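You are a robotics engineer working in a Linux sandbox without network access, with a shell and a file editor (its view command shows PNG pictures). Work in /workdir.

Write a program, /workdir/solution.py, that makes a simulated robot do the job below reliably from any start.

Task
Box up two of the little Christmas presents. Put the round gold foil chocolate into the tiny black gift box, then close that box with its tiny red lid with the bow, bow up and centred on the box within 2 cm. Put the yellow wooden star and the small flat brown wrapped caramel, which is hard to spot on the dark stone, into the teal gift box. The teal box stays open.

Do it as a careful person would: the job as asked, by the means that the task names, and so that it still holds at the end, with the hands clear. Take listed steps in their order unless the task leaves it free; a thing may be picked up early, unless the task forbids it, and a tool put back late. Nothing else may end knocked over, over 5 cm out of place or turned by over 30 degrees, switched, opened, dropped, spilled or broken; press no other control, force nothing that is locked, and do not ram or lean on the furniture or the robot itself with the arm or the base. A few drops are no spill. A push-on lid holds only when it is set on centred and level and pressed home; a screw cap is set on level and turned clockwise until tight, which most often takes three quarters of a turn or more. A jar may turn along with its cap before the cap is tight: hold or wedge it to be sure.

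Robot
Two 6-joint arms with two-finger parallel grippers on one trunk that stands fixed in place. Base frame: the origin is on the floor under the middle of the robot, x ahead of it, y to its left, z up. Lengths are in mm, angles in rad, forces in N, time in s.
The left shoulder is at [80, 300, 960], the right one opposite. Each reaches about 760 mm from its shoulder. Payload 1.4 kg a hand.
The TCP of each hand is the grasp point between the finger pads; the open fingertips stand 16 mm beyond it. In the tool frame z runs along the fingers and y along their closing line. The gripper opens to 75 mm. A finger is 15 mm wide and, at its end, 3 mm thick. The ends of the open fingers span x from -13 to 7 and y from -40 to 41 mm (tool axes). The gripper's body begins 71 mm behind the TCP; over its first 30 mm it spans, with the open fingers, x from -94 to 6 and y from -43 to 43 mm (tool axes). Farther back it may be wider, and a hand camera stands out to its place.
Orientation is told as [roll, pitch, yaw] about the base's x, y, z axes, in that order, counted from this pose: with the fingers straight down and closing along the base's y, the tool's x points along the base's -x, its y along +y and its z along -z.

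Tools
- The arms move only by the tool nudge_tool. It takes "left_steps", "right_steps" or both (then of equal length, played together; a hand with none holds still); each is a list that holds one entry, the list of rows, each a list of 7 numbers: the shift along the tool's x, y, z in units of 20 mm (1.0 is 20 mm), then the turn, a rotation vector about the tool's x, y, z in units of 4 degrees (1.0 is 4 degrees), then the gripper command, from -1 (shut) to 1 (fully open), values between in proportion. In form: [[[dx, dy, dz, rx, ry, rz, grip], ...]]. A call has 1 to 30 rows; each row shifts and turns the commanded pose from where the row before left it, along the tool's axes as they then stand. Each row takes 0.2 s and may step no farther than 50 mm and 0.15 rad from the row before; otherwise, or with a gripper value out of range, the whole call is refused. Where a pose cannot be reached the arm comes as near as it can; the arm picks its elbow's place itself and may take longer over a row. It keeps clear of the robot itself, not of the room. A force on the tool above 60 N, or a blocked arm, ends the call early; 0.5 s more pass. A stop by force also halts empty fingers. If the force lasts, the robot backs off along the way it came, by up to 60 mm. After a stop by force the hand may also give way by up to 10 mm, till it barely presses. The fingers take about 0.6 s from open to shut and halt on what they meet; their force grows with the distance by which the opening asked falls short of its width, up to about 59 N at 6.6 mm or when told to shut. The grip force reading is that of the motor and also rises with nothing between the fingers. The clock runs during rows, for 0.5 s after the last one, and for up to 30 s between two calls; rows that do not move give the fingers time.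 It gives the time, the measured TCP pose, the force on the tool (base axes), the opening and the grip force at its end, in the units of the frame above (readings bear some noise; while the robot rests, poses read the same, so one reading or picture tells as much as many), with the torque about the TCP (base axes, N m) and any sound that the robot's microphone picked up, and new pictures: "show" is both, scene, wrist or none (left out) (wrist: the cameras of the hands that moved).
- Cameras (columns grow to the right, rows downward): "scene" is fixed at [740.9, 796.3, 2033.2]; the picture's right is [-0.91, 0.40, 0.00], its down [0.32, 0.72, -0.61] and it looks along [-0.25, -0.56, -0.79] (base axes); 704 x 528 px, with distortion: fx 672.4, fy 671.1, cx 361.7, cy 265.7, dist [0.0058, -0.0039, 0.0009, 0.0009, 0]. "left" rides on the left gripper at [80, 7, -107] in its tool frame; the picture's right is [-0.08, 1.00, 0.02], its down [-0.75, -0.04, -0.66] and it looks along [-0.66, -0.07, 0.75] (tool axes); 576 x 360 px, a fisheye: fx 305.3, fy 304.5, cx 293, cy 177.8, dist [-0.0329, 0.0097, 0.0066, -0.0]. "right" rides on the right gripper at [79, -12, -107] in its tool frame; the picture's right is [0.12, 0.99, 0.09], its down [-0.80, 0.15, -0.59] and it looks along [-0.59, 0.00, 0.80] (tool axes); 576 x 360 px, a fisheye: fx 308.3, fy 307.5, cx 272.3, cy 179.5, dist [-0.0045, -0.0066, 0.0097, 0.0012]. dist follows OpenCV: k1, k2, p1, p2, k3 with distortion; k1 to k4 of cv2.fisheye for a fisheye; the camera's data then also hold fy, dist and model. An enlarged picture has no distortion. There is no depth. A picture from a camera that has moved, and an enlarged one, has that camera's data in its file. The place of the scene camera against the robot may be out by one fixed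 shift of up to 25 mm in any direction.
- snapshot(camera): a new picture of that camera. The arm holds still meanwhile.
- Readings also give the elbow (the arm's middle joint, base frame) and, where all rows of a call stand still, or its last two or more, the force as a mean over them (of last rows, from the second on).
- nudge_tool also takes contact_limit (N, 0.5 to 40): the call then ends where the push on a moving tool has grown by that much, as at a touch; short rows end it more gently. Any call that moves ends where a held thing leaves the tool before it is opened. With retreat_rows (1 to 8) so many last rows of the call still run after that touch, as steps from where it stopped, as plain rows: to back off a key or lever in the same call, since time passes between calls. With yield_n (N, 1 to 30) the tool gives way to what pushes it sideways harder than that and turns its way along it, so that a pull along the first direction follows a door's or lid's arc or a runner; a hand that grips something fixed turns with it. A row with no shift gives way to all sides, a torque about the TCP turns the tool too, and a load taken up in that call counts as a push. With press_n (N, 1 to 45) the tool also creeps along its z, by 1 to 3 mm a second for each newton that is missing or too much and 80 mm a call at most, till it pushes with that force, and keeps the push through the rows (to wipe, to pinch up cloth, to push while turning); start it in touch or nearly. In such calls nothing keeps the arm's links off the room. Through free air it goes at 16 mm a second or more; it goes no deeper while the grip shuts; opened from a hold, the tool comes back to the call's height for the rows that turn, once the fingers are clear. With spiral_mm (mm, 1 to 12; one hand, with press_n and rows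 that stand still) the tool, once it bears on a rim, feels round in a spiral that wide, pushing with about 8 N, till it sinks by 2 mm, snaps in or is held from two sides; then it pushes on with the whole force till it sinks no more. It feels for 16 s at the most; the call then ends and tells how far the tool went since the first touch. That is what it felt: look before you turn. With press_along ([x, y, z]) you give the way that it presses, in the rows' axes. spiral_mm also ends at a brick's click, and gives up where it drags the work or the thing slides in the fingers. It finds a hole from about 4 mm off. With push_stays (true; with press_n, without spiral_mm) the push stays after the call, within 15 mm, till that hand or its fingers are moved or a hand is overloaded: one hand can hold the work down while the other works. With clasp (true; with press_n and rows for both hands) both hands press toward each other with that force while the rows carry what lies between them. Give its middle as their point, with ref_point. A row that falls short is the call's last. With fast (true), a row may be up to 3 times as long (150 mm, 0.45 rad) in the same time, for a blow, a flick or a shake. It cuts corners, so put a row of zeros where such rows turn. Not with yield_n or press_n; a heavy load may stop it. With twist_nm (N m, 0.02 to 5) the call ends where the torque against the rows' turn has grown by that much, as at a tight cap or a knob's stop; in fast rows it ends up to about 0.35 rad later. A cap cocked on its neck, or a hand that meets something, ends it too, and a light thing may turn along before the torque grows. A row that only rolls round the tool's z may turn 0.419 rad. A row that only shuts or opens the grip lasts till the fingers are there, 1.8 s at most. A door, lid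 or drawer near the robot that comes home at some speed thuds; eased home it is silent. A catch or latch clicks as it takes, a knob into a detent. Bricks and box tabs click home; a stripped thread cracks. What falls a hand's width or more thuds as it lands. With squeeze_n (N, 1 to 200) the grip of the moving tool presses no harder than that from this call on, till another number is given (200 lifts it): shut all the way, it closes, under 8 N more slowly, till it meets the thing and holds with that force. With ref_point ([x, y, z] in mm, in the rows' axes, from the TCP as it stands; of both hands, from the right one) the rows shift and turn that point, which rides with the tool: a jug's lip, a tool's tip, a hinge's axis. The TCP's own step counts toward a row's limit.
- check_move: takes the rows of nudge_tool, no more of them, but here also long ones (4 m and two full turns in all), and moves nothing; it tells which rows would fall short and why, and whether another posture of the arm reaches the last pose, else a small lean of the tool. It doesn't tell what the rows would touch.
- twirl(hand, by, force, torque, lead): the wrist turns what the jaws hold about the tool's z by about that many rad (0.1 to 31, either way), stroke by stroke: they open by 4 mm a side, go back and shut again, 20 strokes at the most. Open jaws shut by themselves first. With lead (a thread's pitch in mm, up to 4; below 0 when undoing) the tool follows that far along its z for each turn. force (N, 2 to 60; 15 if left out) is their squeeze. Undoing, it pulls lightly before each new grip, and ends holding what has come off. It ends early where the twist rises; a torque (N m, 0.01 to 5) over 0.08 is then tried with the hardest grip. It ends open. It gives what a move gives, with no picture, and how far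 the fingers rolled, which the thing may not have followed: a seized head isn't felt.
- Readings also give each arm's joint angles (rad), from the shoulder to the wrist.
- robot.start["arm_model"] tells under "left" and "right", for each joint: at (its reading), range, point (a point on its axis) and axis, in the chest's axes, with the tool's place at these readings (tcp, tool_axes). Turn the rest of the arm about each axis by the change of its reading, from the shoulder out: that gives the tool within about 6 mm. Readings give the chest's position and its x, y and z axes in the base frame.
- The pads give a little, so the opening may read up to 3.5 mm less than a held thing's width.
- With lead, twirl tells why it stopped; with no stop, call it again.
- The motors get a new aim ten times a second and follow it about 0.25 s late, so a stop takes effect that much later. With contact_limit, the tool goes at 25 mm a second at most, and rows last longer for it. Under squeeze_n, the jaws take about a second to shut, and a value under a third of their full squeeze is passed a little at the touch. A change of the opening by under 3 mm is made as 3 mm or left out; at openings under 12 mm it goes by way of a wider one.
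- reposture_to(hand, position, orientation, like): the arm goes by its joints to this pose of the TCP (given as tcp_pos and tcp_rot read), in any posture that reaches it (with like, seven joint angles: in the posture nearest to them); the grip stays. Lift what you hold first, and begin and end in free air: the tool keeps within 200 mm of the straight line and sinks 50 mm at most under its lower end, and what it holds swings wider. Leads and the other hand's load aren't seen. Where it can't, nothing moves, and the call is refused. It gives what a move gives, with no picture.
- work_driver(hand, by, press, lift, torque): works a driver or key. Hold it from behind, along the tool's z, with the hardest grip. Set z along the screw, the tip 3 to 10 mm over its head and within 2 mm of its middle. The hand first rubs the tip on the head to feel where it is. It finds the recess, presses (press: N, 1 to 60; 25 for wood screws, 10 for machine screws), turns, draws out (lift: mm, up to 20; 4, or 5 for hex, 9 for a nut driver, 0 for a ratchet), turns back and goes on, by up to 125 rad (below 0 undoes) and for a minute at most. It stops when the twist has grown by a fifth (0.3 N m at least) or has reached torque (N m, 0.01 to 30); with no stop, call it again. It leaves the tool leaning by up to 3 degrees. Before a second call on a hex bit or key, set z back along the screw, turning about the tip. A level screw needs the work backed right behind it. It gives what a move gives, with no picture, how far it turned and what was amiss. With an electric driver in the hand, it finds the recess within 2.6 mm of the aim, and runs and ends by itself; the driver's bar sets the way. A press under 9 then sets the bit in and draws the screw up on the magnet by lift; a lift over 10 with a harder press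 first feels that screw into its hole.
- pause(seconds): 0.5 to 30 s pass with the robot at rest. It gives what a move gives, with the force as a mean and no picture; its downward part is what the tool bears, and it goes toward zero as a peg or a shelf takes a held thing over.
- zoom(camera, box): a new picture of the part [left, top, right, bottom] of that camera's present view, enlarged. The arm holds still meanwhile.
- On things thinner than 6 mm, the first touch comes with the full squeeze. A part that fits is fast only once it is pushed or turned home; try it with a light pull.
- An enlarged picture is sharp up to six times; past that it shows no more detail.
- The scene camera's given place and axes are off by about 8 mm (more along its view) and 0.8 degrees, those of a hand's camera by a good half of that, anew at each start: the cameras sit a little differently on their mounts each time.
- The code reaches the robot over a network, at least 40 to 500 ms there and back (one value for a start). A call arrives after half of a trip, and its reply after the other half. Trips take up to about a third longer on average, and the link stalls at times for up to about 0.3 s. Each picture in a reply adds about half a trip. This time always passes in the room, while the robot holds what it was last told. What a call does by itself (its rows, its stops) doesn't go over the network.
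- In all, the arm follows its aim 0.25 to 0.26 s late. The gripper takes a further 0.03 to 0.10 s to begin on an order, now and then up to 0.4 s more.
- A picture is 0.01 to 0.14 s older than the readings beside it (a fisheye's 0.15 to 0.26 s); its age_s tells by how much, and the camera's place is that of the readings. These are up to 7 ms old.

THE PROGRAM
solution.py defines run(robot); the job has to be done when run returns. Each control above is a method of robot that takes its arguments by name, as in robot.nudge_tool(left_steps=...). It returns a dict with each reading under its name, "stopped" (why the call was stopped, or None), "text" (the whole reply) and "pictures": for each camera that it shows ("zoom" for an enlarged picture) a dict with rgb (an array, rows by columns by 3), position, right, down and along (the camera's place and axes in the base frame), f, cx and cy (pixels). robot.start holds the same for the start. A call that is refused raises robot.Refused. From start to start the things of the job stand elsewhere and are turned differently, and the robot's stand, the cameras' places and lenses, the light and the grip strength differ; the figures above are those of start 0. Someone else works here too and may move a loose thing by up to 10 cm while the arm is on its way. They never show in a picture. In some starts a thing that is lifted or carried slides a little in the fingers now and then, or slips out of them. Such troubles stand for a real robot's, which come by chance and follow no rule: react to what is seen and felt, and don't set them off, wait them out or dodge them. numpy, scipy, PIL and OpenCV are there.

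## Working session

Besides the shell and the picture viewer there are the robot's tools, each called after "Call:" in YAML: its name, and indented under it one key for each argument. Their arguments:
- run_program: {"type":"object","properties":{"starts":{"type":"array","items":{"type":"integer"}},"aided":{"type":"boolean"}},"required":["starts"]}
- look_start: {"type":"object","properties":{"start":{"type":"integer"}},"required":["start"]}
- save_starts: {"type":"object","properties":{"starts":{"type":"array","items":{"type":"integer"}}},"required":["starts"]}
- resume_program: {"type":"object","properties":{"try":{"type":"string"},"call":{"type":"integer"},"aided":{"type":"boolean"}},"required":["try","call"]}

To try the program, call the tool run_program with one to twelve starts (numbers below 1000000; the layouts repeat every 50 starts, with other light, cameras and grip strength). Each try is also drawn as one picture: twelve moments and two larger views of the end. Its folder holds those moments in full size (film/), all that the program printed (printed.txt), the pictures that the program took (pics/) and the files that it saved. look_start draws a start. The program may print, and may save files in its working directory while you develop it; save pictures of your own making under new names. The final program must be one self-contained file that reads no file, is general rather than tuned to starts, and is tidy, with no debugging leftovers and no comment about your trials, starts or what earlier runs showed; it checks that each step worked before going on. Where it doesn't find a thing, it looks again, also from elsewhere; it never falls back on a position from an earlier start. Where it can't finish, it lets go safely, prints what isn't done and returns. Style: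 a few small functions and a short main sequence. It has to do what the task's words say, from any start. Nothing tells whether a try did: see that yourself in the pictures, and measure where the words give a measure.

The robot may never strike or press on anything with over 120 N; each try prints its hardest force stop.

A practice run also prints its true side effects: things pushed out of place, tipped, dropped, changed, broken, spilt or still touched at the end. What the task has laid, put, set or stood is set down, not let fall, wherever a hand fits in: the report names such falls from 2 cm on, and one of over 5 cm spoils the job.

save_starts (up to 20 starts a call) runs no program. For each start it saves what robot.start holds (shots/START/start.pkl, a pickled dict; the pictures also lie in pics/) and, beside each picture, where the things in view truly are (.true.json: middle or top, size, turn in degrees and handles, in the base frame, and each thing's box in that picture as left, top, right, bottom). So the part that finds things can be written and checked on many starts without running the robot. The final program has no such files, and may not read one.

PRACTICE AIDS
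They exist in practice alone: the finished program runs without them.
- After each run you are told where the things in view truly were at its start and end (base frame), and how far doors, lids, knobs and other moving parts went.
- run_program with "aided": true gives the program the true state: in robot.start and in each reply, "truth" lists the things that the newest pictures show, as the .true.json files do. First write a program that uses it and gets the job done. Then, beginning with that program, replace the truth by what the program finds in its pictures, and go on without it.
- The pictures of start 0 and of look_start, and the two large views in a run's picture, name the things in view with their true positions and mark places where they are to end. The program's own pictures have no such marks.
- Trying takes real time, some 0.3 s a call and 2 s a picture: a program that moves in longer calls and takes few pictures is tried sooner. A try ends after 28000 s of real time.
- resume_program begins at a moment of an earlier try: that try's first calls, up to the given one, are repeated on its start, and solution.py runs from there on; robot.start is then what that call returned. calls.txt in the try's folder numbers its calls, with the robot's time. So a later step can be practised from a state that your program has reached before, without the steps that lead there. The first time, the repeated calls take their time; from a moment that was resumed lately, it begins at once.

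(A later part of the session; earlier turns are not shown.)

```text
truly, at the end (base frame, mm): foil chocolate middle [498.0, -301.0, 920.0], turned 13.0 degrees; small gift box middle [496.0, -301.0, 921.0], turned 163.0 degrees; lid with a bow middle [496.0, -300.0, 942.0], turned 163.0 degrees; wooden star middle [492.0, 219.0, 919.0], turned 38.0 degrees; gift box middle [494.0, 214.0, 938.0], turned -21.0 degrees; wrapped caramel middle [486.0, 139.0, 917.0], turned 86.0 degrees; box lid middle [470.0, -646.0, 928.0], turned -135.0 degrees
truly, parts that move: top kitchen chest drawer slides from 0 (shut) to 585 (open) mm: 0 at the start, 0 to 0 on the way, 0 at the end; second kitchen chest drawer slides from 0 (shut) to 585 (open) mm: 0 at the start, 0 to 0 on the way, 0 at the end
                                                                                                                                                                                                                                                                                                                                                                                                                                                                                                                                                                                                                                                                                                                                                                                                                                                                                                                                                                                                                                                                                                                                                                                                                                                                                                                                                                                                                                                                                                                                                                                                                                                    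                                                                                                                                                                                                                                                                                                                                                                                                                                                                                                                                                                                                                                                                                                                                                                                                                                          #227 the star has left the fingers; #300 the caramel has left the fingers;  real 802 s cpu 165 mb 277

start 209: the program ran to its end; ended at 412 s after 238 calls; force stops 0; side effects: none; picture: runs/065_start209/film.png
truly, at the start (base frame, mm): foil chocolate middle [530.0, -28.0, 925.0], turned -8.0 degrees; small gift box middle [525.0, -146.0, 930.0], turned 61.0 degrees; lid with a bow middle [615.0, -416.0, 926.0], turned 40.0 degrees; wooden star middle [638.0, 358.0, 924.0], turned -129.0 degrees; gift box middle [606.0, 216.0, 947.0], turned 13.0 degrees; wrapped caramel middle [514.0, 62.0, 926.0], turned 105.0 degrees; front packing tape middle [758.0, -312.0, 1001.0], turned -89.0 degrees; mug middle [760.0, 285.0, 966.0], turned -129.0 degrees; box lid middle [590.0, -685.0, 937.0], turned -97.0 degrees; marker pen middle [811.0, -112.0, 925.0], turned -99.0 degrees
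truly, at the end (base frame, mm): foil chocolate middle [525.0, -147.0, 929.0], turned -52.0 degrees; small gift box middle [525.0, -146.0, 930.0], turned 61.0 degrees; lid with a bow middle [526.0, -145.0, 953.0], turned 61.0 degrees; wooden star middle [609.0, 213.0, 928.0], turned -118.0 degrees; gift box middle [606.0, 216.0, 947.0], turned 13.0 degrees; wrapped caramel middle [606.0, 216.0, 946.0], turned 79.0 degrees
truly, parts that move: top kitchen chest drawer slides from 0 (shut) to 585 (open) mm: 0 at the start, 0 to 0 on the way, 0 at the end; second kitchen chest drawer slides from 0 (shut) to 585 (open) mm: 0 at the start, 0 to 0 on the way, 0 at the end; filter tap handle turns from 0 (shut) to 90 (open) degrees: -0 at the start, -0 to -0 on the way, -0 at the end
                                                                                                                                                                                                                                                                                                                                                                                                                                                                                                                                                                                                                                                                                                                                                                                                                                                                                                                                                                                                                                                                                                                                                                                                                                                                                                                                                                                                                                                                                                                                                                                                                                                                      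                                                                                                                                                                                                                                                                                                                                                                                                                                                                                                                                                                                                                                                                                                                                                                                                                                                                                                     real 589 s cpu 72 mb 267

start 212: the program ran to its end; ended at 306 s after 219 calls; force stops 0; side effects: none; picture: runs/065_start212/film.png
truly, at the start (base frame, mm): foil chocolate middle [532.0, -98.0, 927.0], turned -41.0 degrees; small gift box middle [442.0, -182.0, 932.0], turned -146.0 degrees; lid with a bow middle [580.0, -349.0, 928.0], turned -81.0 degrees; wooden star middle [426.0, 303.0, 926.0], turned 135.0 degrees; gift box middle [597.0, 100.0, 949.0], turned 14.0 degrees; wrapped caramel middle [440.0, 144.0, 928.0], turned 60.0 degrees; front packing tape middle [660.0, -292.0, 1003.0], turned -89.0 degrees; mug middle [717.0, 344.0, 967.0], turned -158.0 degrees; box lid middle [518.0, -688.0, 939.0], turned -66.0 degrees
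truly, at the end (base frame, mm): foil chocolate middle [442.0, -184.0, 931.0], turned -106.0 degrees; small gift box middle [442.0, -182.0, 932.0], turned -146.0 degrees; lid with a bow middle [442.0, -181.0, 955.0], turned -150.0 degrees; wooden star middle [589.0, 109.0, 930.0], turned 63.0 degrees; gift box middle [596.0, 102.0, 949.0], turned 14.0 degrees; wrapped caramel middle [599.0, 99.0, 948.0], turned 81.0 degrees; box lid middle [518.0, -688.0, 939.0], turned -66.0 degrees
truly, parts that move: top kitchen chest drawer slides from 0 (shut) to 585 (open) mm: 0 at the start, 0 to 0 on the way, 0 at the end; second kitchen chest drawer slides from 0 (shut) to 585 (open) mm: 0 at the start, 0 to 0 on the way, 0 at the end
                                                                                                                                                                                                                                                                                                                                                                                                                                                                                                                                                                                                                                                                                                                                                                                                                                                                                                                                                                                                                                                                                                                                                                                                                                                                                                                                                                                                                                                                                                                                                                                                                                                                                                                        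                                                                                                                                                                                                                                                                                                                                                                                                                                                                                                                                                                                                                                                                                                                                                                                                                                                   real 477 s cpu 59 mb 251

start 214: the program ran to its end; ended at 443 s after 332 calls; force stops 0; side effects: none; picture: runs/065_start214/film.png
truly, at the start (base frame, mm): foil chocolate middle [579.0, -162.0, 910.0], turned 95.0 degrees; small gift box middle [571.0, -349.0, 915.0], turned 177.0 degrees; lid with a bow middle [710.0, -285.0, 911.0], turned -79.0 degrees; wooden star middle [558.0, 305.0, 909.0], turned 95.0 degrees; gift box middle [612.0, 148.0, 932.0], turned -32.0 degrees; wrapped caramel middle [527.0, 6.0, 911.0], turned -14.0 degrees; front packing tape middle [767.0, -348.0, 986.0], turned -90.0 degrees; mug middle [792.0, 329.0, 950.0], turned -69.0 degrees; marker pen middle [825.0, -150.0, 910.0], turned -100.0 degrees
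truly, at the end (base frame, mm): foil chocolate middle [570.0, -351.0, 914.0], turned -19.0 degrees; small gift box middle [569.0, -349.0, 915.0], turned 178.0 degrees; lid with a bow middle [568.0, -348.0, 938.0], turned -179.0 degrees; wooden star middle [610.0, 147.0, 913.0], turned 66.0 degrees; gift box middle [611.0, 146.0, 932.0], turned -32.0 degrees; wrapped caramel middle [614.0, 143.0, 931.0], turned -54.0 degrees
truly, parts that move: top kitchen chest drawer slides from 0 (shut) to 585 (open) mm: 0 at the start, 0 to 0 on the way, 0 at the end; second kitchen chest drawer slides from 0 (shut) to 585 (open) mm: 0 at the start, 0 to 0 on the way, 0 at the end
                                                                                                                                                                                                                                                                                                                                                                                                                                                                                                                                                                                                                                                                                                                                                                                                                                                                                                                                                                                                                                                                                                                                                                                                                                                                                                                                                                                                                                                                                                                                                                                                                                                                                                                                                                                    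                                                                                                                                                                                                                                                                                                                                                                                                                                                                                                                                                                                                                                                                                                                                                    #149 the lid is not where it was;  real 688 s cpu 87 mb 281

start 215: the program ran to its end; ended at 373 s after 244 calls; force stops 0; side effects: none; picture: runs/065_start215/film.png
truly, at the start (base frame, mm): foil chocolate middle [425.0, 28.0, 926.0], turned -58.0 degrees; small gift box middle [618.0, -302.0, 931.0], turned -118.0 degrees; lid with a bow middle [586.0, -82.0, 927.0], turned 143.0 degrees; wooden star middle [519.0, 422.0, 925.0], turned -72.0 degrees; gift box middle [602.0, 165.0, 948.0], turned 0.0 degrees; wrapped caramel middle [477.0, 96.0, 927.0], turned -138.0 degrees; front packing tape middle [690.0, -227.0, 1002.0], turned -83.0 degrees; box lid middle [629.0, -556.0, 938.0], turned -111.0 degrees
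truly, at the end (base frame, mm): foil chocolate middle [620.0, -303.0, 930.0], turned -96.0 degrees; small gift box middle [618.0, -302.0, 931.0], turned -118.0 degrees; lid with a bow middle [618.0, -301.0, 954.0], turned 50.0 degrees; wooden star middle [599.0, 163.0, 929.0], turned -151.0 degrees; gift box middle [603.0, 167.0, 948.0], turned 0.0 degrees; wrapped caramel middle [604.0, 167.0, 947.0], turned -119.0 degrees; box lid middle [629.0, -556.0, 938.0], turned -111.0 degrees
truly, parts that move: top kitchen chest drawer slides from 0 (shut) to 585 (open) mm: 0 at the start, 0 to 0 on the way, 0 at the end; second kitchen chest drawer slides from 0 (shut) to 585 (open) mm: 0 at the start, 0 to 0 on the way, 0 at the end; filter tap handle turns from 0 (shut) to 90 (open) degrees: -0 at the start, -0 to -0 on the way, -0 at the end
                                                                                                                                                                                                                                                                                                                                                                                                                                                                                                                                                                                                                                                                                                                                                                                                                                                                                                                                                                                                                                                                                                                                                                                                                                                                                                                                                                                                                                                                                                                                                                                                     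                                                                                                                                                                                                                                                                                                                                                                                                                                                                                                                                                                                                                                                                                                                                                                                                                                                                                                                                                                      real 525 s cpu 59 mb 264

start 218: the program ran to its end; ended at 539 s after 360 calls; force stops 0; side effects: none; picture: runs/065_start218/film.png
truly, at the start (base frame, mm): foil chocolate middle [616.0, 96.0, 923.0], turned -103.0 degrees; small gift box middle [524.0, -42.0, 928.0], turned 74.0 degrees; lid with a bow middle [536.0, 260.0, 924.0], turned 177.0 degrees; wooden star middle [648.0, -329.0, 923.0], turned -24.0 degrees; gift box middle [718.0, 260.0, 946.0], turned 150.0 degrees; wrapped caramel middle [516.0, 91.0, 924.0], turned 157.0 degrees; box lid middle [632.0, -557.0, 936.0], turned -147.0 degrees; front packing tape middle [763.0, -233.0, 1000.0], turned -88.0 degrees; mug middle [784.0, 373.0, 964.0], turned -88.0 degrees; teaspoon middle [846.0, 205.0, 920.0], turned -154.0 degrees
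truly, at the end (base frame, mm): foil chocolate middle [522.0, -41.0, 927.0], turned -92.0 degrees; small gift box middle [524.0, -42.0, 928.0], turned 74.0 degrees; lid with a bow middle [521.0, -41.0, 949.0], turned 74.0 degrees; wooden star middle [716.0, 258.0, 927.0], turned 87.0 degrees; gift box middle [718.0, 260.0, 946.0], turned 150.0 degrees; wrapped caramel middle [727.0, 272.0, 944.0], turned 90.0 degrees
truly, parts that move: top kitchen chest drawer slides from 0 (shut) to 585 (open) mm: 0 at the start, 0 to 0 on the way, 0 at the end; second kitchen chest drawer slides from 0 (shut) to 585 (open) mm: 0 at the start, 0 to 0 on the way, 0 at the end
                                                                                                                                                                                                                                                                                                                                                                                                                                                                                                                                                                                                                                                                                                                                                                                                                                                                                                                                                                                                                                                                                                                                                                                                                                                                                                                                                                                                                                                                                                                                                                                                                                                                                                                                                                                           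                                                                                                                                                                                                                                                                                                                                                                                                                                                                                                                                                                                                                                                                                                                                                                                real 730 s cpu 83 mb 302

start 230: the program ran to its end; ended at 415 s after 256 calls; force stops 0; side effects: none; picture: runs/065_start230/film.png
truly, at the start (base frame, mm): foil chocolate middle [705.0, -12.0, 914.0], turned -68.0 degrees; small gift box middle [642.0, -321.0, 918.0], turned -41.0 degrees; lid with a bow middle [525.0, -286.0, 915.0], turned -116.0 degrees; wooden star middle [546.0, 302.0, 913.0], turned 16.0 degrees; gift box middle [719.0, 89.0, 936.0], turned -28.0 degrees; wrapped caramel middle [564.0, 142.0, 914.0], turned -82.0 degrees; front packing tape middle [777.0, -356.0, 990.0], turned -90.0 degrees; mug middle [807.0, 292.0, 954.0], turned -131.0 degrees
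truly, at the end (base frame, mm): foil chocolate middle [642.0, -322.0, 918.0], turned -42.0 degrees; small gift box middle [642.0, -321.0, 918.0], turned -41.0 degrees; lid with a bow middle [641.0, -320.0, 939.0], turned 139.0 degrees; wooden star middle [719.0, 89.0, 917.0], turned 20.0 degrees; gift box middle [718.0, 89.0, 936.0], turned -27.0 degrees; wrapped caramel middle [719.0, 94.0, 934.0], turned -98.0 degrees
truly, parts that move: top kitchen chest drawer slides from 0 (shut) to 585 (open) mm: 0 at the start, 0 to 0 on the way, 0 at the end; second kitchen chest drawer slides from 0 (shut) to 585 (open) mm: 0 at the start, 0 to 0 on the way, 0 at the end
                                                                                                                                                                                                                                                                                                                                                                                                                                                                                                                                                                                                                                                                                                                                                                                                                                                                                                                                                                                                                                                                                                                                                                                                                                                                                                                                                                                                                                                                                                                                                                                                                                                                                                                                                                                        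                                                                                                                                                                                                                                                                                                                                                                                                                                                                                                                                                                                                                                                                                                                                                                                   real 601 s cpu 80 mb 279
```

```bash
cd /workdir && cat dev/parts/p7*
```

```text
# ---------------------------------------------------------------- the job

class Bench:
    """The robot at its counter, with the places of the things as last seen."""

    def __init__(self, robot):
        self.robot, self.counter = robot, None
        self.hands = [Hand(robot, "left"), Hand(robot, "right")]
        self.places, self.colours = {}, {}
        self.packed, self.regripped, self.doubted, self.misses = set(), set(), [], []
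        self.moves = dict.fromkeys(BOX_OF, 0)
        self.clutter = np.zeros(MAP_SIZE[::-1].astype(int), np.float32)

    def terrain(self, thing=None, box=None):
        return Terrain(self.clutter, {shape: place for shape, place in self.places.items() if shape is not thing}, box)

    # ---- moving

    def travel(self, hand, goal):
        """Go to some joint angles, rising over whatever is near the way. A load is kept as low as is safe."""
        terrain, berth = self.terrain(hand.load), 35 if hand.load else 90
        heights = np.maximum(terrain.travel, ndimage.maximum_filter(terrain.tight, 2 * berth + 1))
        load = [carry(hand.hold, hand.load.skin)] if hand.load else []
        points = np.vstack([hand_points(FULL_GAP), hand_points(30), *load])
        path = np.linspace(hand.joints, goal, 2 + int(norm((goal - hand.joints) * (5, 5, 4, 3, 2, 1.5)) / 0.25))
        lifts = depth(heights, hand.place_at(path), points) + (18 if hand.load else 30)
        lifts = ndimage.maximum_filter1d(np.r_[max(lifts[0], 0), lifts[1:-1], max(lifts[-1], 0)], 3)
        lifts = np.max(lifts - 20 * abs(np.subtract.outer(*[np.arange(len(path))] * 2)), 1)
        hand.follow([*hand.lifted(path, lifts), goal], stride=30 if hand.load else 40)

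    def hover(self, hand, tool, height):
        self.travel(hand, hand.lifted(hand.joints_for(tool), height))

    def rise(self, hand, height, stride=8):
        hand.follow([hand.lifted(hand.aim, height)], stride)

    def park(self, hand):
        if norm(hand.joints - hand.posture(*PARKED)) > 0.2:
            self.travel(hand, hand.posture(*PARKED))
            hand.renew_aim()

    def touch_down(self, hand, tool):
        """Ease down on a tool pose, but not far into what stops the hand before."""
        allowed = hand.place[2, 3] - tool[2, 3] + 16
        for _ in range(8):
            height = hand.place[2, 3] - tool[2, 3]
            drop = min(height, 0.5 * height + 2, allowed)
            if drop < 1:
                break
            hand.steer(hand.above(tool, height - drop))
            allowed = min(allowed - drop, hand.place[2, 3] - tool[2, 3] + 5)

    def approach(self, hand, goal, gate, tolerance, target=None):
        """Line up by camera `gate` mm over the tool pose that goal() gives, then come down on it."""
        for above in (18, 10, 6, 3, 1, 0, 0, 0):
            hand.steer(hand.above(goal(), gate + above))
            view = self.look(hand, target)
            miss = apart(hand.place, hand.above(goal(), gate + above))
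            if above <= 10 and (hand.place - goal())[2, 3] > gate + above + 22:
                raise Setback(f"something is in the way of the {hand.name} hand")
            if above <= 10 and miss < tolerance:
                break
        if target:
            self.confirm(hand, view, target)
        if miss > 3 * tolerance:
            raise Setback(f"the {hand.name} hand does not line up")
        self.touch_down(hand, goal())

    # ---- looking

    def look(self, hand, target=None):
        """Take a picture with a hand's camera. It tells the places of the hand, its load and a target."""
        glance = hand.glance().without(finger_parts(hand.gap))
        if hand.load:
            self.inspect(hand, glance)
            glance = glance.without(hand.load.parts, hand.hold, 21)
        stone = glance.seen_from(hand.place).without(placed(self.places, hand.load), margin=21)
        fix = self.counter.track(stone)
        if fix:
            hand.learn(hand.joints, fix[0].place @ inv(glance.place))
            self.counter.extend(fix[0])
        elif target is TEAL_BOX:    # it hides the stone, and serves as the landmark instead
            seen, score = fit([glance.seen_from(hand.place)], target, self.places[target], SLIDE, (3.0, 1.2), leash=20)
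            if score > 0.5:
                hand.learn(hand.joints, self.places[target] @ inv(seen) @ hand.place)
        view = glance.seen_from(hand.place)
        if target and not target.glossy:
            overhead = self.counter.view.without(placed(self.places, target, *self.packed), margin=3)
            ways = SLIDE[:2] if target is CHOCOLATE else SLIDE_AND_TURN
            self.places[target] = fit([overhead, view], target, self.places[target], ways, leash=20)[0]
        return view

    def inspect(self, hand, glance):
        """See that the load is still between the fingers, and follow it if it has slid down."""
        thing = hand.load
        shape = thing.squashed(hand.hold[1, :3], hand.gap) if thing is LID else thing
        hold, score = fit([glance], shape, hand.hold, [np.r_[hand.place[2, :3] * (1, 0, 1), 0, 0, 0]])
        if not thing.glossy and score > max(0.5, showing([glance], shape, hand.hold) + 0.2):
            hand.hold = hold
        if hand.gap < 8 or thing is LID and area_of(self.colours[LID], glance, BOW, hand.hold) < 60:
            hand.load, hand.width = None, hand.width * (hand.gap > 8)
            raise Setback(f"the {thing.name} has left the fingers")
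        if hand.gap < hand.width - thing.give - 20:    # set down aslant and from higher up, it lies flat again
            ahead = np.cross(hand.place[:3, 1], (0, 0, 1))
            aslant = shifted(hand.place, np.r_[0, 0, 0.75 * thing.radius, 0.5 * ahead])
            hand.hold, hand.width = inv(aslant) @ hand.place @ hand.hold, hand.gap
            raise Setback(f"the {thing.name} has turned on edge in the fingers")

    def is_there(self, hand, view, shape):
        """Whether the hand's view, or else the scene camera, shows a thing where the last survey found it."""
        place, blocking = self.places[shape], finger_parts(hand.gap) + HOUSING
        found_again = any(apart(place, doubted) < 5 for doubted in self.doubted)
        if found_again if shape.glossy else showing([view], shape, place) > 0.4:
            return True
        if hand.load:
            blocking += placed({hand.load: hand.hold})
        now = self.counter.close_up(carry(place, shape.corners)).without(blocking, hand.place, 15)
        others = placed(self.places, shape, BOX_OF.get(shape))
        likeness = unchanged(self.counter.view.without(others, margin=3), now, shape, place)
        if likeness is not None:
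            return likeness > 0.25
        if found_again or shape.glossy or shape is CHOCOLATE and crinkles(view, shape, place) > 2:
            return True
        return search(view, shape, place[:2, 3] + grid(*[np.arange(-12, 13, 3)] * 2), 1)[0][1] > 0.3

    def confirm(self, hand, view, shape):
        if not self.is_there(hand, view, shape):
            self.doubted.append(self.places[shape])
            self.lose(shape)
            raise Setback(f"the {shape.name} is not where it was")

    def lose(self, shape):
        """Forget a thing's place, and until the next survey keep clear of where it may be."""
        middle = np.int32(self.places.pop(shape)[:2, 3] - MAP_CORNER)
        nearby = cv2.circle(np.zeros_like(self.clutter), middle, int(100 + shape.radius), shape.size[2], -1)
        self.clutter = np.maximum(self.clutter, nearby)

    def outlooks(self, hand):
        """Postures from which a hand's camera sees its side of the counter."""
        farther = np.clip(self.counter.front() - 375, 0, 110)
        return [hand.posture(x + farther, y, 115, lean + farther / 350, roll) for x, y, lean, roll in OUTLOOKS]

    def calibrate(self):
        """Bring the scene camera, the hand cameras and the arms into one frame."""
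        for hand in self.hands:
            x, y, _ = hand.place[:3, 3]
            hand.follow([hand.joints_for(pose((min(x, 300), y, 100), hand.place[:3, :3]))])
            hand.find_fingers()
        self.counter, shots = Counter(self.robot), []
        for hand in self.hands:
            for outlook in self.outlooks(hand):
                hand.follow([outlook], stride=40)
                shots.append((hand, hand.joints, hand.glance().without(finger_parts(hand.gap))))
            hand.follow([hand.posture(*PARKED)], stride=40)
        for _ in range(2):
            self.counter.level([fix for _, _, _, fix in self.locate(shots)])
        located = [entry[:3] for entry in self.locate(shots)]
        factor = oversize(located)
        self.counter.adopt(replace(self.counter.view, place=shrunk(self.counter.view.place, factor)))
        for hand, joints, place in 2 * located:
            hand.learn(joints, shrunk(place, factor))

    def locate(self, shots):
        """For each of the hands' pictures that matches the grain: hand, joint angles, place and match."""
        located = []
        for hand, joints, glance in shots:
            fix = self.counter.recognise(glance.seen_from(hand.place_at(joints)))
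            if fix:
                located.append((hand, joints, fix[0].place @ inv(glance.place), fix))
                hand.learn(*located[-1][1:3])
        if not all(hand.fixes for hand in self.hands):
            raise Setback("a hand's camera does not recognise the counter")
        return located

    def take_stock(self):
        """Find every thing in a new picture of the scene camera: on the counter or in its box."""
        earlier, last, self.places = self.counter.view, self.places, {}
        self.counter.photograph()
        for shape in (TEAL_BOX, STAR, LID, BLACK_BOX, CHOCOLATE, CARAMEL):
            place = self.on_counter(shape, last.get(shape), earlier)
            if self.is_inside(shape, place, last.get(shape)):
                self.packed.add(shape)
                box = self.places[BOX_OF[shape]]
                near = shape in last and apart(last[shape], box) < 20
                place = last[shape] if near else box
            else:
                self.packed.discard(shape)
            if place is not None:
                self.places[shape] = place
            if shape is BLACK_BOX:
                self.judge_lid()

    def on_counter(self, shape, last, earlier):
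        """The best match on the counter for a thing, given its last place and the view of that time."""
        view, tracked = self.counter.view, shape in self.colours and last is not None
        expected = None if shape in self.packed - {LID} else last
        place = self.counter.find(shape, self.places, expected, tracked and earlier, self.misses)
        if place is None and tracked and shape is LID and area_of(self.colours[LID], view, BOW, last) > 800:
            return view.at_height(last, 0)    # its colour shows where its outline is lost against the room
        return place

    def is_inside(self, thing, place, last):
        """Whether a thing that has been handled is in its box; `place` is the best match on the counter."""
        box = BOX_OF.get(thing)
        if thing is LID or thing not in self.colours or box not in self.places:
            return False
        covered = box is BLACK_BOX and LID in self.places and self.places[LID][2, 3] > 10
        if thing in self.packed and (place is None or covered):
            return True
        stayed = thing not in self.packed and place is not None and last is not None and apart(place, last) < 20
        mouth = block(*box.size[:2] - 5, box.size[2], box.size[2])
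        shown = area_of(self.colours[thing], self.counter.view, mouth, self.places[box])
        return not stayed and shown > 0.05 * np.prod(thing.size[:2])

    def judge_lid(self):
        """Note whether the lid lies on the black box, and whether it is centred on it."""
        if LID in self.places and BLACK_BOX in self.places:
            lid, box = self.counter.view.at_height(self.places[LID], BLACK_BOX.size[2]), self.places[BLACK_BOX]
            if apart(lid, box) < 2 * LID_OFF:
                self.places[LID] = lid
            if apart(lid, box) < LID_OFF:
                self.packed.add(LID)

    def survey(self):
        for hand in self.hands:
            self.park(hand)
        self.take_stock()
        self.clutter = self.counter.clutter(self.places)

    def look_around(self, shape):
        """Seek a thing with all the cameras, wherever the scene camera does not see bare stone."""
        views = [self.counter.view]
        for hand in self.hands:
            for outlook in self.outlooks(hand):
                self.travel(hand, outlook)
                views.append(self.look(hand))
            self.park(hand)
        spots = grid(np.arange(self.counter.front() - 20, 780, 3), range(-640, 640, 3), [0])
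        spots = spots[(on_map(self.counter.bare, spots) == 0) & (on_map(self.terrain().tight, spots) == 0)]
        place = best_sighting([view.without(placed(self.places)) for view in views], shape, spots, self.misses)
        if place is None:
            raise Setback(f"the {shape.name} is nowhere to be seen")
        self.places[shape] = place
        self.clutter = self.counter.clutter(self.places)

    # ---- handling

    def pick(self, hand, thing, grasp, width):
        hand.opening, hand.width = min(width + GRASP_ROOM, FULL_GAP), width
        self.hover(hand, self.places[thing] @ grasp, 60)
        self.confirm(hand, self.look(hand), thing)
        self.approach(hand, lambda: self.places[thing] @ grasp, thing.size[2], 2.0, thing)
        self.look(hand)
        place, hold = self.places[thing], inv(hand.place) @ self.places[thing]
        if (hand.place - place @ grasp)[2, 3] > 9:
            raise Setback(f"the fingers do not get down beside the {thing.name}")
        hand.grip(0, squeeze_n=thing.squeeze)
        if not thing.give or hand.gap > width - 4:
            self.rise(hand, 10, stride=1)    # frees fingertips that drag on the counter
        first_gap = hand.gap
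        if thing.give:
            hand.grip(first_gap)    # or the fingers would go on working their way into a soft thing
        if not -9 - thing.give < first_gap - width < 9:
            self.misses.append(place)
            raise Setback(f"the fingers do not feel the {thing.name}")
        core = colours(self.counter.view, thing.corners * (0.5, 0.5, 1), place)
        self.colours.setdefault(thing, np.nanmedian(core, (0, 1)))
        hand.load, hand.width = thing, max(width, first_gap)
        hand.hold = pose((0, (inv(grasp) - hold)[1, 3], 0)) @ hold
        self.rise(hand, 35)
        self.look(hand)
        if hand.gap < first_gap - 0.15 and thing not in self.regripped | {LID}:
            self.regripped.add(thing)
            raise Setback(f"the {thing.name} is creeping out of the fingers")

    def drag(self, thing, hand, start, end):
        hand.opening = DRAG_GAP
        self.hover(hand, start, 60)
        self.confirm(hand, self.look(hand), thing)
        self.approach(hand, lambda: start, 10, 2.0)
        hand.steer(end)
        self.rise(hand, 40)

    def release(self, hand, room, height):
        """Open the fingers, note where the load lies, and rise clear of it."""
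        thing, place = hand.load, hand.place @ hand.hold
        self.places[thing], hand.load = upright(*place[:2, 3], heading(place), place[2, 3] * (thing is LID)), None
        hand.let_go(room)
        self.rise(hand, height)

    def stage(self, hand, place):
        """Set the load down on the counter."""
        self.hover(hand, place @ inv(hand.hold), 40)
        self.look(hand)
        self.approach(hand, lambda: place @ inv(hand.hold), 5, 6.0)
        self.release(hand, max(GRASP_ROOM, hand.load.slack), 45)

    def best_seat(self, hand, box):
        """Where to let go of the load, in the frame of its box."""
        terrain = self.terrain(hand.load, box)
        seating = seats_for(hand, terrain, hand.load, box, self.places[box])
        costs, tools = seat_costs(hand, terrain, hand.load, seating, inv(hand.hold)[None], np.array([hand.width]))
        if not np.isfinite(costs).any():
            raise Setback(f"the {box.name} is out of reach")
        return inv(self.places[box]) @ tools[costs.argmin(), 0] @ hand.hold

    def seat(self, hand, box):
        """Set the load down in or on its box."""
        thing, seat = hand.load, self.best_seat(hand, box)

        def goal():
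            return self.places[box] @ seat @ inv(hand.hold)

        def gate():
            return max(box.size[2] + 5 - carry(seat, thing.skin)[:, 2].min(), 4)
        self.hover(hand, goal(), gate() + 35)
        self.confirm(hand, self.look(hand), box)
        seat = self.best_seat(hand, box)
        self.approach(hand, goal, gate(), 1.5 if box is BLACK_BOX else 2.5, box)
        self.packed.add(thing)
        self.release(hand, thing.slack, gate() + 35)
        if thing is LID and fit([self.look(hand)], LID, self.places[LID])[1] < 0.3:
            self.lose(LID)

    def move(self, thing):
        """Bring a thing to its box, or to a place from where a hand can take it there."""
        box = BOX_OF[thing]
        for shape in (thing, box):
            if shape not in self.places:
                self.look_around(shape)
        drag = plan_drag(self.hands, self.counter, self.terrain(thing), thing, self.places[thing])
        if drag:
            return self.drag(thing, *drag)
        hand, grasp, width, stage = plan_move(self.hands, self.counter, self.terrain, thing, box, self.places)
        self.pick(hand, thing, grasp, width)
        if stage is None:
            self.seat(hand, box)
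        else:
            self.stage(hand, stage)

    def set_aside(self, hand):
        """Put the load back where it came from, or on a nearer place that is still free."""
        thing, box, origin = hand.load, BOX_OF[hand.load], self.places[hand.load]
        self.counter.photograph()
        others = {shape: place for shape, place in self.places.items() if shape not in (thing, box)}
        box_place = self.counter.find(box, others, self.places.get(box))
        terrain = Terrain(self.clutter, others if box_place is None else {**others, box: box_place})
        places = np.concatenate([[origin], staging_places(hand, self.counter, terrain, thing, origin)])
        costs = reach_costs(hand, terrain, places, inv(hand.hold)[None], np.array([hand.width]))[:, 0]
        costs[0] = np.inf if depth(terrain.tight, origin, thing.skin) > 1 else min(costs[0], 10)
        costs += norm((places - hand.place @ hand.hold)[:, :2, 3], axis=1) / 10
        self.stage(hand, places[costs.argmin()])

    def recover(self):
        """Let go safely after a setback."""
        for hand in self.hands:
            for _ in range(2):
                if hand.load:
                    self.attempt(self.set_aside, hand)
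            hand.load = None
            if hand.place[2, 3] < 80:
                self.attempt(hand.let_go, GRASP_ROOM)
                self.attempt(self.rise, hand, 50)

    def attempt(self, step, *arguments):
        """Run a step and tell whether it went through."""
        try:
            step(*arguments)
        except (Setback, self.robot.Refused, ValueError, cv2.error) as setback:
            print("Setback:", setback)
            return False
        return True

    def next_thing(self):
        """The first thing that is not where it belongs and is still worth a try. The lid waits for the chocolate."""
        waiting = set() if CHOCOLATE in self.packed else {LID}
        to_do = (thing for thing in BOX_OF if thing not in self.packed | waiting and self.moves[thing] < MOVES)
        return next(to_do, None)

    def advance(self, thing):
        """Move a thing once, and see what has come of it."""
        self.moves[thing] += 1
        if not self.attempt(self.move, thing):
            self.recover()
        self.attempt(self.survey)


def run(robot):
    bench = Bench(robot)
    if bench.attempt(bench.calibrate) and bench.attempt(bench.survey):
        for thing in iter(bench.next_thing, None):
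            bench.advance(thing)
    for thing, box in BOX_OF.items():
        if thing not in bench.packed:
            print(f"Not done: the {thing.name} is not {'on' if thing is LID else 'in'} the {box.name}.")
```

```bash
cd /workdir && ls runs/065_start208 && tail -60 runs/065_start208/printed.txt | cut -c1-260 && cat dev/log.sh dev/scene.py dev/box.py dev/raw.py
```

```text
calls.txt
film
film.png
log.pkl
pics
printed.txt
solution.py
    search star (([437.6 -40.6 0.0 y22 t0] 0.751) ([453.5 -44.4 0.0 y58 t0] 0.238))
      area [ 0.3 -1. ] 0
    search lid (([497.4 -315.0 0.0 y154 t0] 0.529) ([799.9 113.9 0.0 y112 t0] 0.251))
    search chocolate (([659.1 -242.7 0.0 y15 t0] 0.41) ([639.5 -239.0 0.0 y10 t0] 0.406))
    search caramel (([432.3 85.7 0.0 y74 t0] 0.63) ([526.4 270.2 0.0 y162 t0] 0.583))
  stock teal box[494.3 221.9 0.0 y70 t0] star[437.7 -40.6 0.0 y22 t0] lid*[502.3 -289.9 27.0 y150 t0] black box[502.3 -292.0 0.0 y163 t0] chocolate*[503.0 -291.7 0.0 y74 t0] caramel[432.3 84.8 0.0 y76 t0]
    plan_move (left right) . . star teal box . -> (left [-10.2 31.5 20.2 y108 t28] 44 None)
#241 pick . left star [-10.2 31.5 20.2 y108 t28] 44
      look58 [414.5 -12.0 81.3 y130 t35] reg 85 [-0.6  0.3  0. ]
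    confirm star () wrist 0.76
      look59 [416.8 -16.8 53.8 y130 t32] reg 73 [-0.  -0.5 -0.3]
      look60 [417.6 -17.1 47.1 y130 t31] reg 71 [-0.1 -0.2  0.1]
    confirm star () wrist 0.75
#248 touch_down . left [416.6 -15.0 20.2 y130 t28]
      look61 [414.3 -15.1 18.6 y130 t28] reg 47 [-0.7 -1.   0.1]
    grip 0.0 -> gap 43.6 force 29.0 [414.4 -15.0 18.5 y130 t28]
      look62 [414.9 -13.9 47.5 y130 t31] reg 71 [-0.1  0.4 -0.5]
#257 seat . left teal box
    best_seat . left teal box -> [-0.4 1.9 20.2 y-14 t14]
      look63 [454.8 229.5 131.8 y163 t26] reg 19 [-0.6 -1.5  1. ]
    confirm teal box () wrist 0.75
    best_seat . left teal box -> [-0.4 1.9 20.2 y-14 t14]
      look64 [456.9 232.2 128.1 y163 t25] reg 23 [-0.5 -0.3  0.4]
      look65 [460.4 233.1 114.8 y163 t23] reg 22 [ 0.   0.2 -0. ]
    confirm teal box () wrist 0.76
#263 touch_down . left [464.9 231.4 46.7 y164 t14]
#267 release . left 5 91.2
    grip 49.0 -> gap 48.8 force 0.0 [464.9 232.0 45.5 y164 t14]
#271 take_stock .
    search teal box (([494.3 222.0 0.0 y70 t0] 0.672) ([665.7 -555.4 0.0 y1 t0] 0.378))
    search star (([662.8 -513.8 0.0 y20 t0] 0.28) ([728.6 -243.6 0.0 y17 t0] 0.219))
    search lid (([497.1 -315.1 0.0 y156 t0] 0.527) ([800.7 113.6 0.0 y112 t0] 0.243))
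    search chocolate (([638.9 -239.1 0.0 y9 t0] 0.414) ([479.7 289.9 0.0 y8 t0] 0.41))
    search caramel (([432.4 84.4 0.0 y76 t0] 0.66) ([432.6 84.3 0.0 y75 t0] 0.659))
  stock teal box[494.3 221.9 0.0 y69 t0] star*[492.3 222.5 0.0 y55 t0] lid*[502.0 -289.6 27.0 y155 t0] black box[502.3 -292.2 0.0 y163 t0] chocolate*[503.0 -291.7 0.0 y74 t0] caramel[432.4 84.3 0.0 y76 t0]
    plan_move (left right) . . caramel teal box . -> (left [4.0 -0.0 20.3 y-0 t20] 26 None)
#280 pick . left caramel [4.0 -0.0 20.3 y-0 t20] 26
      look66 [433.9 95.4 81.1 y73 t23] reg 90 [1.7 2.2 0.1]
    confirm caramel 0.603 wrist 0.39
      look67 [436.4 85.8 55.7 y75 t21] reg 80 [0.4 0.1 0. ]
      look68 [435.3 86.0 51.4 y75 t21] reg 82 [ 0.3 -0.3 -0.2]
    confirm caramel 0.455 wrist 0.27
#289 touch_down . left [433.4 88.2 20.3 y76 t20]
      look69 [433.2 87.2 21.3 y76 t20] reg 44 [-0.  -0.5 -0. ]
    grip 0.0 -> gap 28.7 force 13.6 [432.4 87.6 19.8 y76 t19]
      look70 [432.6 87.4 51.9 y75 t21] reg 77 [-0.6 -0.2 -0.4]
#297 seat . left teal box
    best_seat . left teal box -> [-0.0 -0.0 16.0 y45 t0]
SETBACK #300 the caramel has left the fingers
Setback: the caramel has left the fingers
#300 recover .
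#303 take_stock .
    search teal box (([494.5 222.4 0.0 y70 t0] 0.683) ([665.8 -555.3 0.0 y1 t0] 0.37))
    search star (([664.1 -490.3 0.0 y26 t0] 0.29) ([669.2 -514.0 0.0 y19 t0] 0.221))
    search lid (([496.7 -316.3 0.0 y150 t0] 0.541) ([805.6 115.2 0.0 y107 t0] 0.251))
    search chocolate (([520.1 138.6 0.0 y10 t0] 0.613) ([558.8 262.9 0.0 y7 t0] 0.401))
    search caramel (([526.7 271.9 0.0 y162 t0] 0.61) ([677.3 -512.0 0.0 y179 t0] 0.502))
      area [ 0.3 -0.3] 1785
  stock teal box[494.5 222.4 0.0 y70 t0] star*[492.3 222.5 0.0 y55 t0] lid*[501.8 -289.2 27.0 y153 t0] black box[502.3 -292.1 0.0 y163 t0] chocolate*[503.0 -291.7 0.0 y74 t0] caramel*[494.5 222.4 0.0 y70 t0]
                                                                                                                                                                                                                                                                    
#!/bin/sh
# usage: dev/log.sh RUN from to   (call numbers)
cut -c1-200 /workdir/runs/$1/printed.txt | grep -v "^ *$" | grep -v "area \|    search\|^Setback\|best_seat" | sed -e 's/ 0.0 y/ y/g; s/ t0\]/]/g' | awk -v a=$2 -v b=$3 '/^#[0-9]+ /{n=substr($1,2)+0} n>=a && n<=b'
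import sys; sys.path.insert(0,'dev')
from cmp import *
def scene(L,k):
    S=L['scenes'][k]; return View(cv2.imdecode(S['jpg'],1),S['lens'],S['place']),{BY[n]:p for n,p in S['places'].items()}
def counter(v):
    C=Counter.__new__(Counter); C.matched=np.zeros((0,3)); C.adopt(v); return C
if __name__=='__main__':
  ims=[]
  for a in sys.argv[1:]:
    r,k=a.split(':'); v,P=scene(load(r),int(k)); C=counter(v); im=gam(v.from_above(MAP_CORNER,MAP_SIZE,1)); cl=C.clutter(P)
    im[cv2.morphologyEx(C.bare,cv2.MORPH_GRADIENT,disc(1))>0]=(0,255,0)
    for h,c in ((10,(255,0,0)),(50,(0,255,255)),(120,(0,0,255))): im[cv2.morphologyEx(np.uint8(cl>h),cv2.MORPH_GRADIENT,disc(1))>0]=c
    for s,p in P.items(): cv2.circle(im,(p[:2,3]-MAP_CORNER).astype(int),6,(255,0,255),-1)
    ims.append(cv2.resize(np.rot90(im,-1),None,fx=.6,fy=.6,interpolation=cv2.INTER_AREA))
  mont(ims,2,'view/a.png')
import sys; sys.path.insert(0,'dev')
from scene import *
L=load(sys.argv[1]); ims=[]
for i in sys.argv[2:]:
    l=L['looks'][int(i)]; v=View(cv2.imdecode(l['jpg'],1),l['lens'],l['eye']).seen_from(l['place']); im=gam(v.rgb).copy()
    for n,p in l['places'].items():
        m=v.silhouette(BY[n].parts,p); im[cv2.morphologyEx(m,cv2.MORPH_GRADIENT,disc(1))>0]=(0,255,0)
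    ims.append(cv2.resize(im,None,fx=.5,fy=.5,interpolation=cv2.INTER_AREA))
mont(ims,4,'view/a.png')
import sys; sys.path.insert(0,'dev')
from scene import *
L=load(sys.argv[1])
ims=[cv2.resize(gam(cv2.imdecode(L['looks'][int(i)]['jpg'],1)),None,fx=.6,fy=.6,interpolation=cv2.INTER_AREA) for i in sys.argv[2:]]
mont(ims,3,'view/a.png')
```

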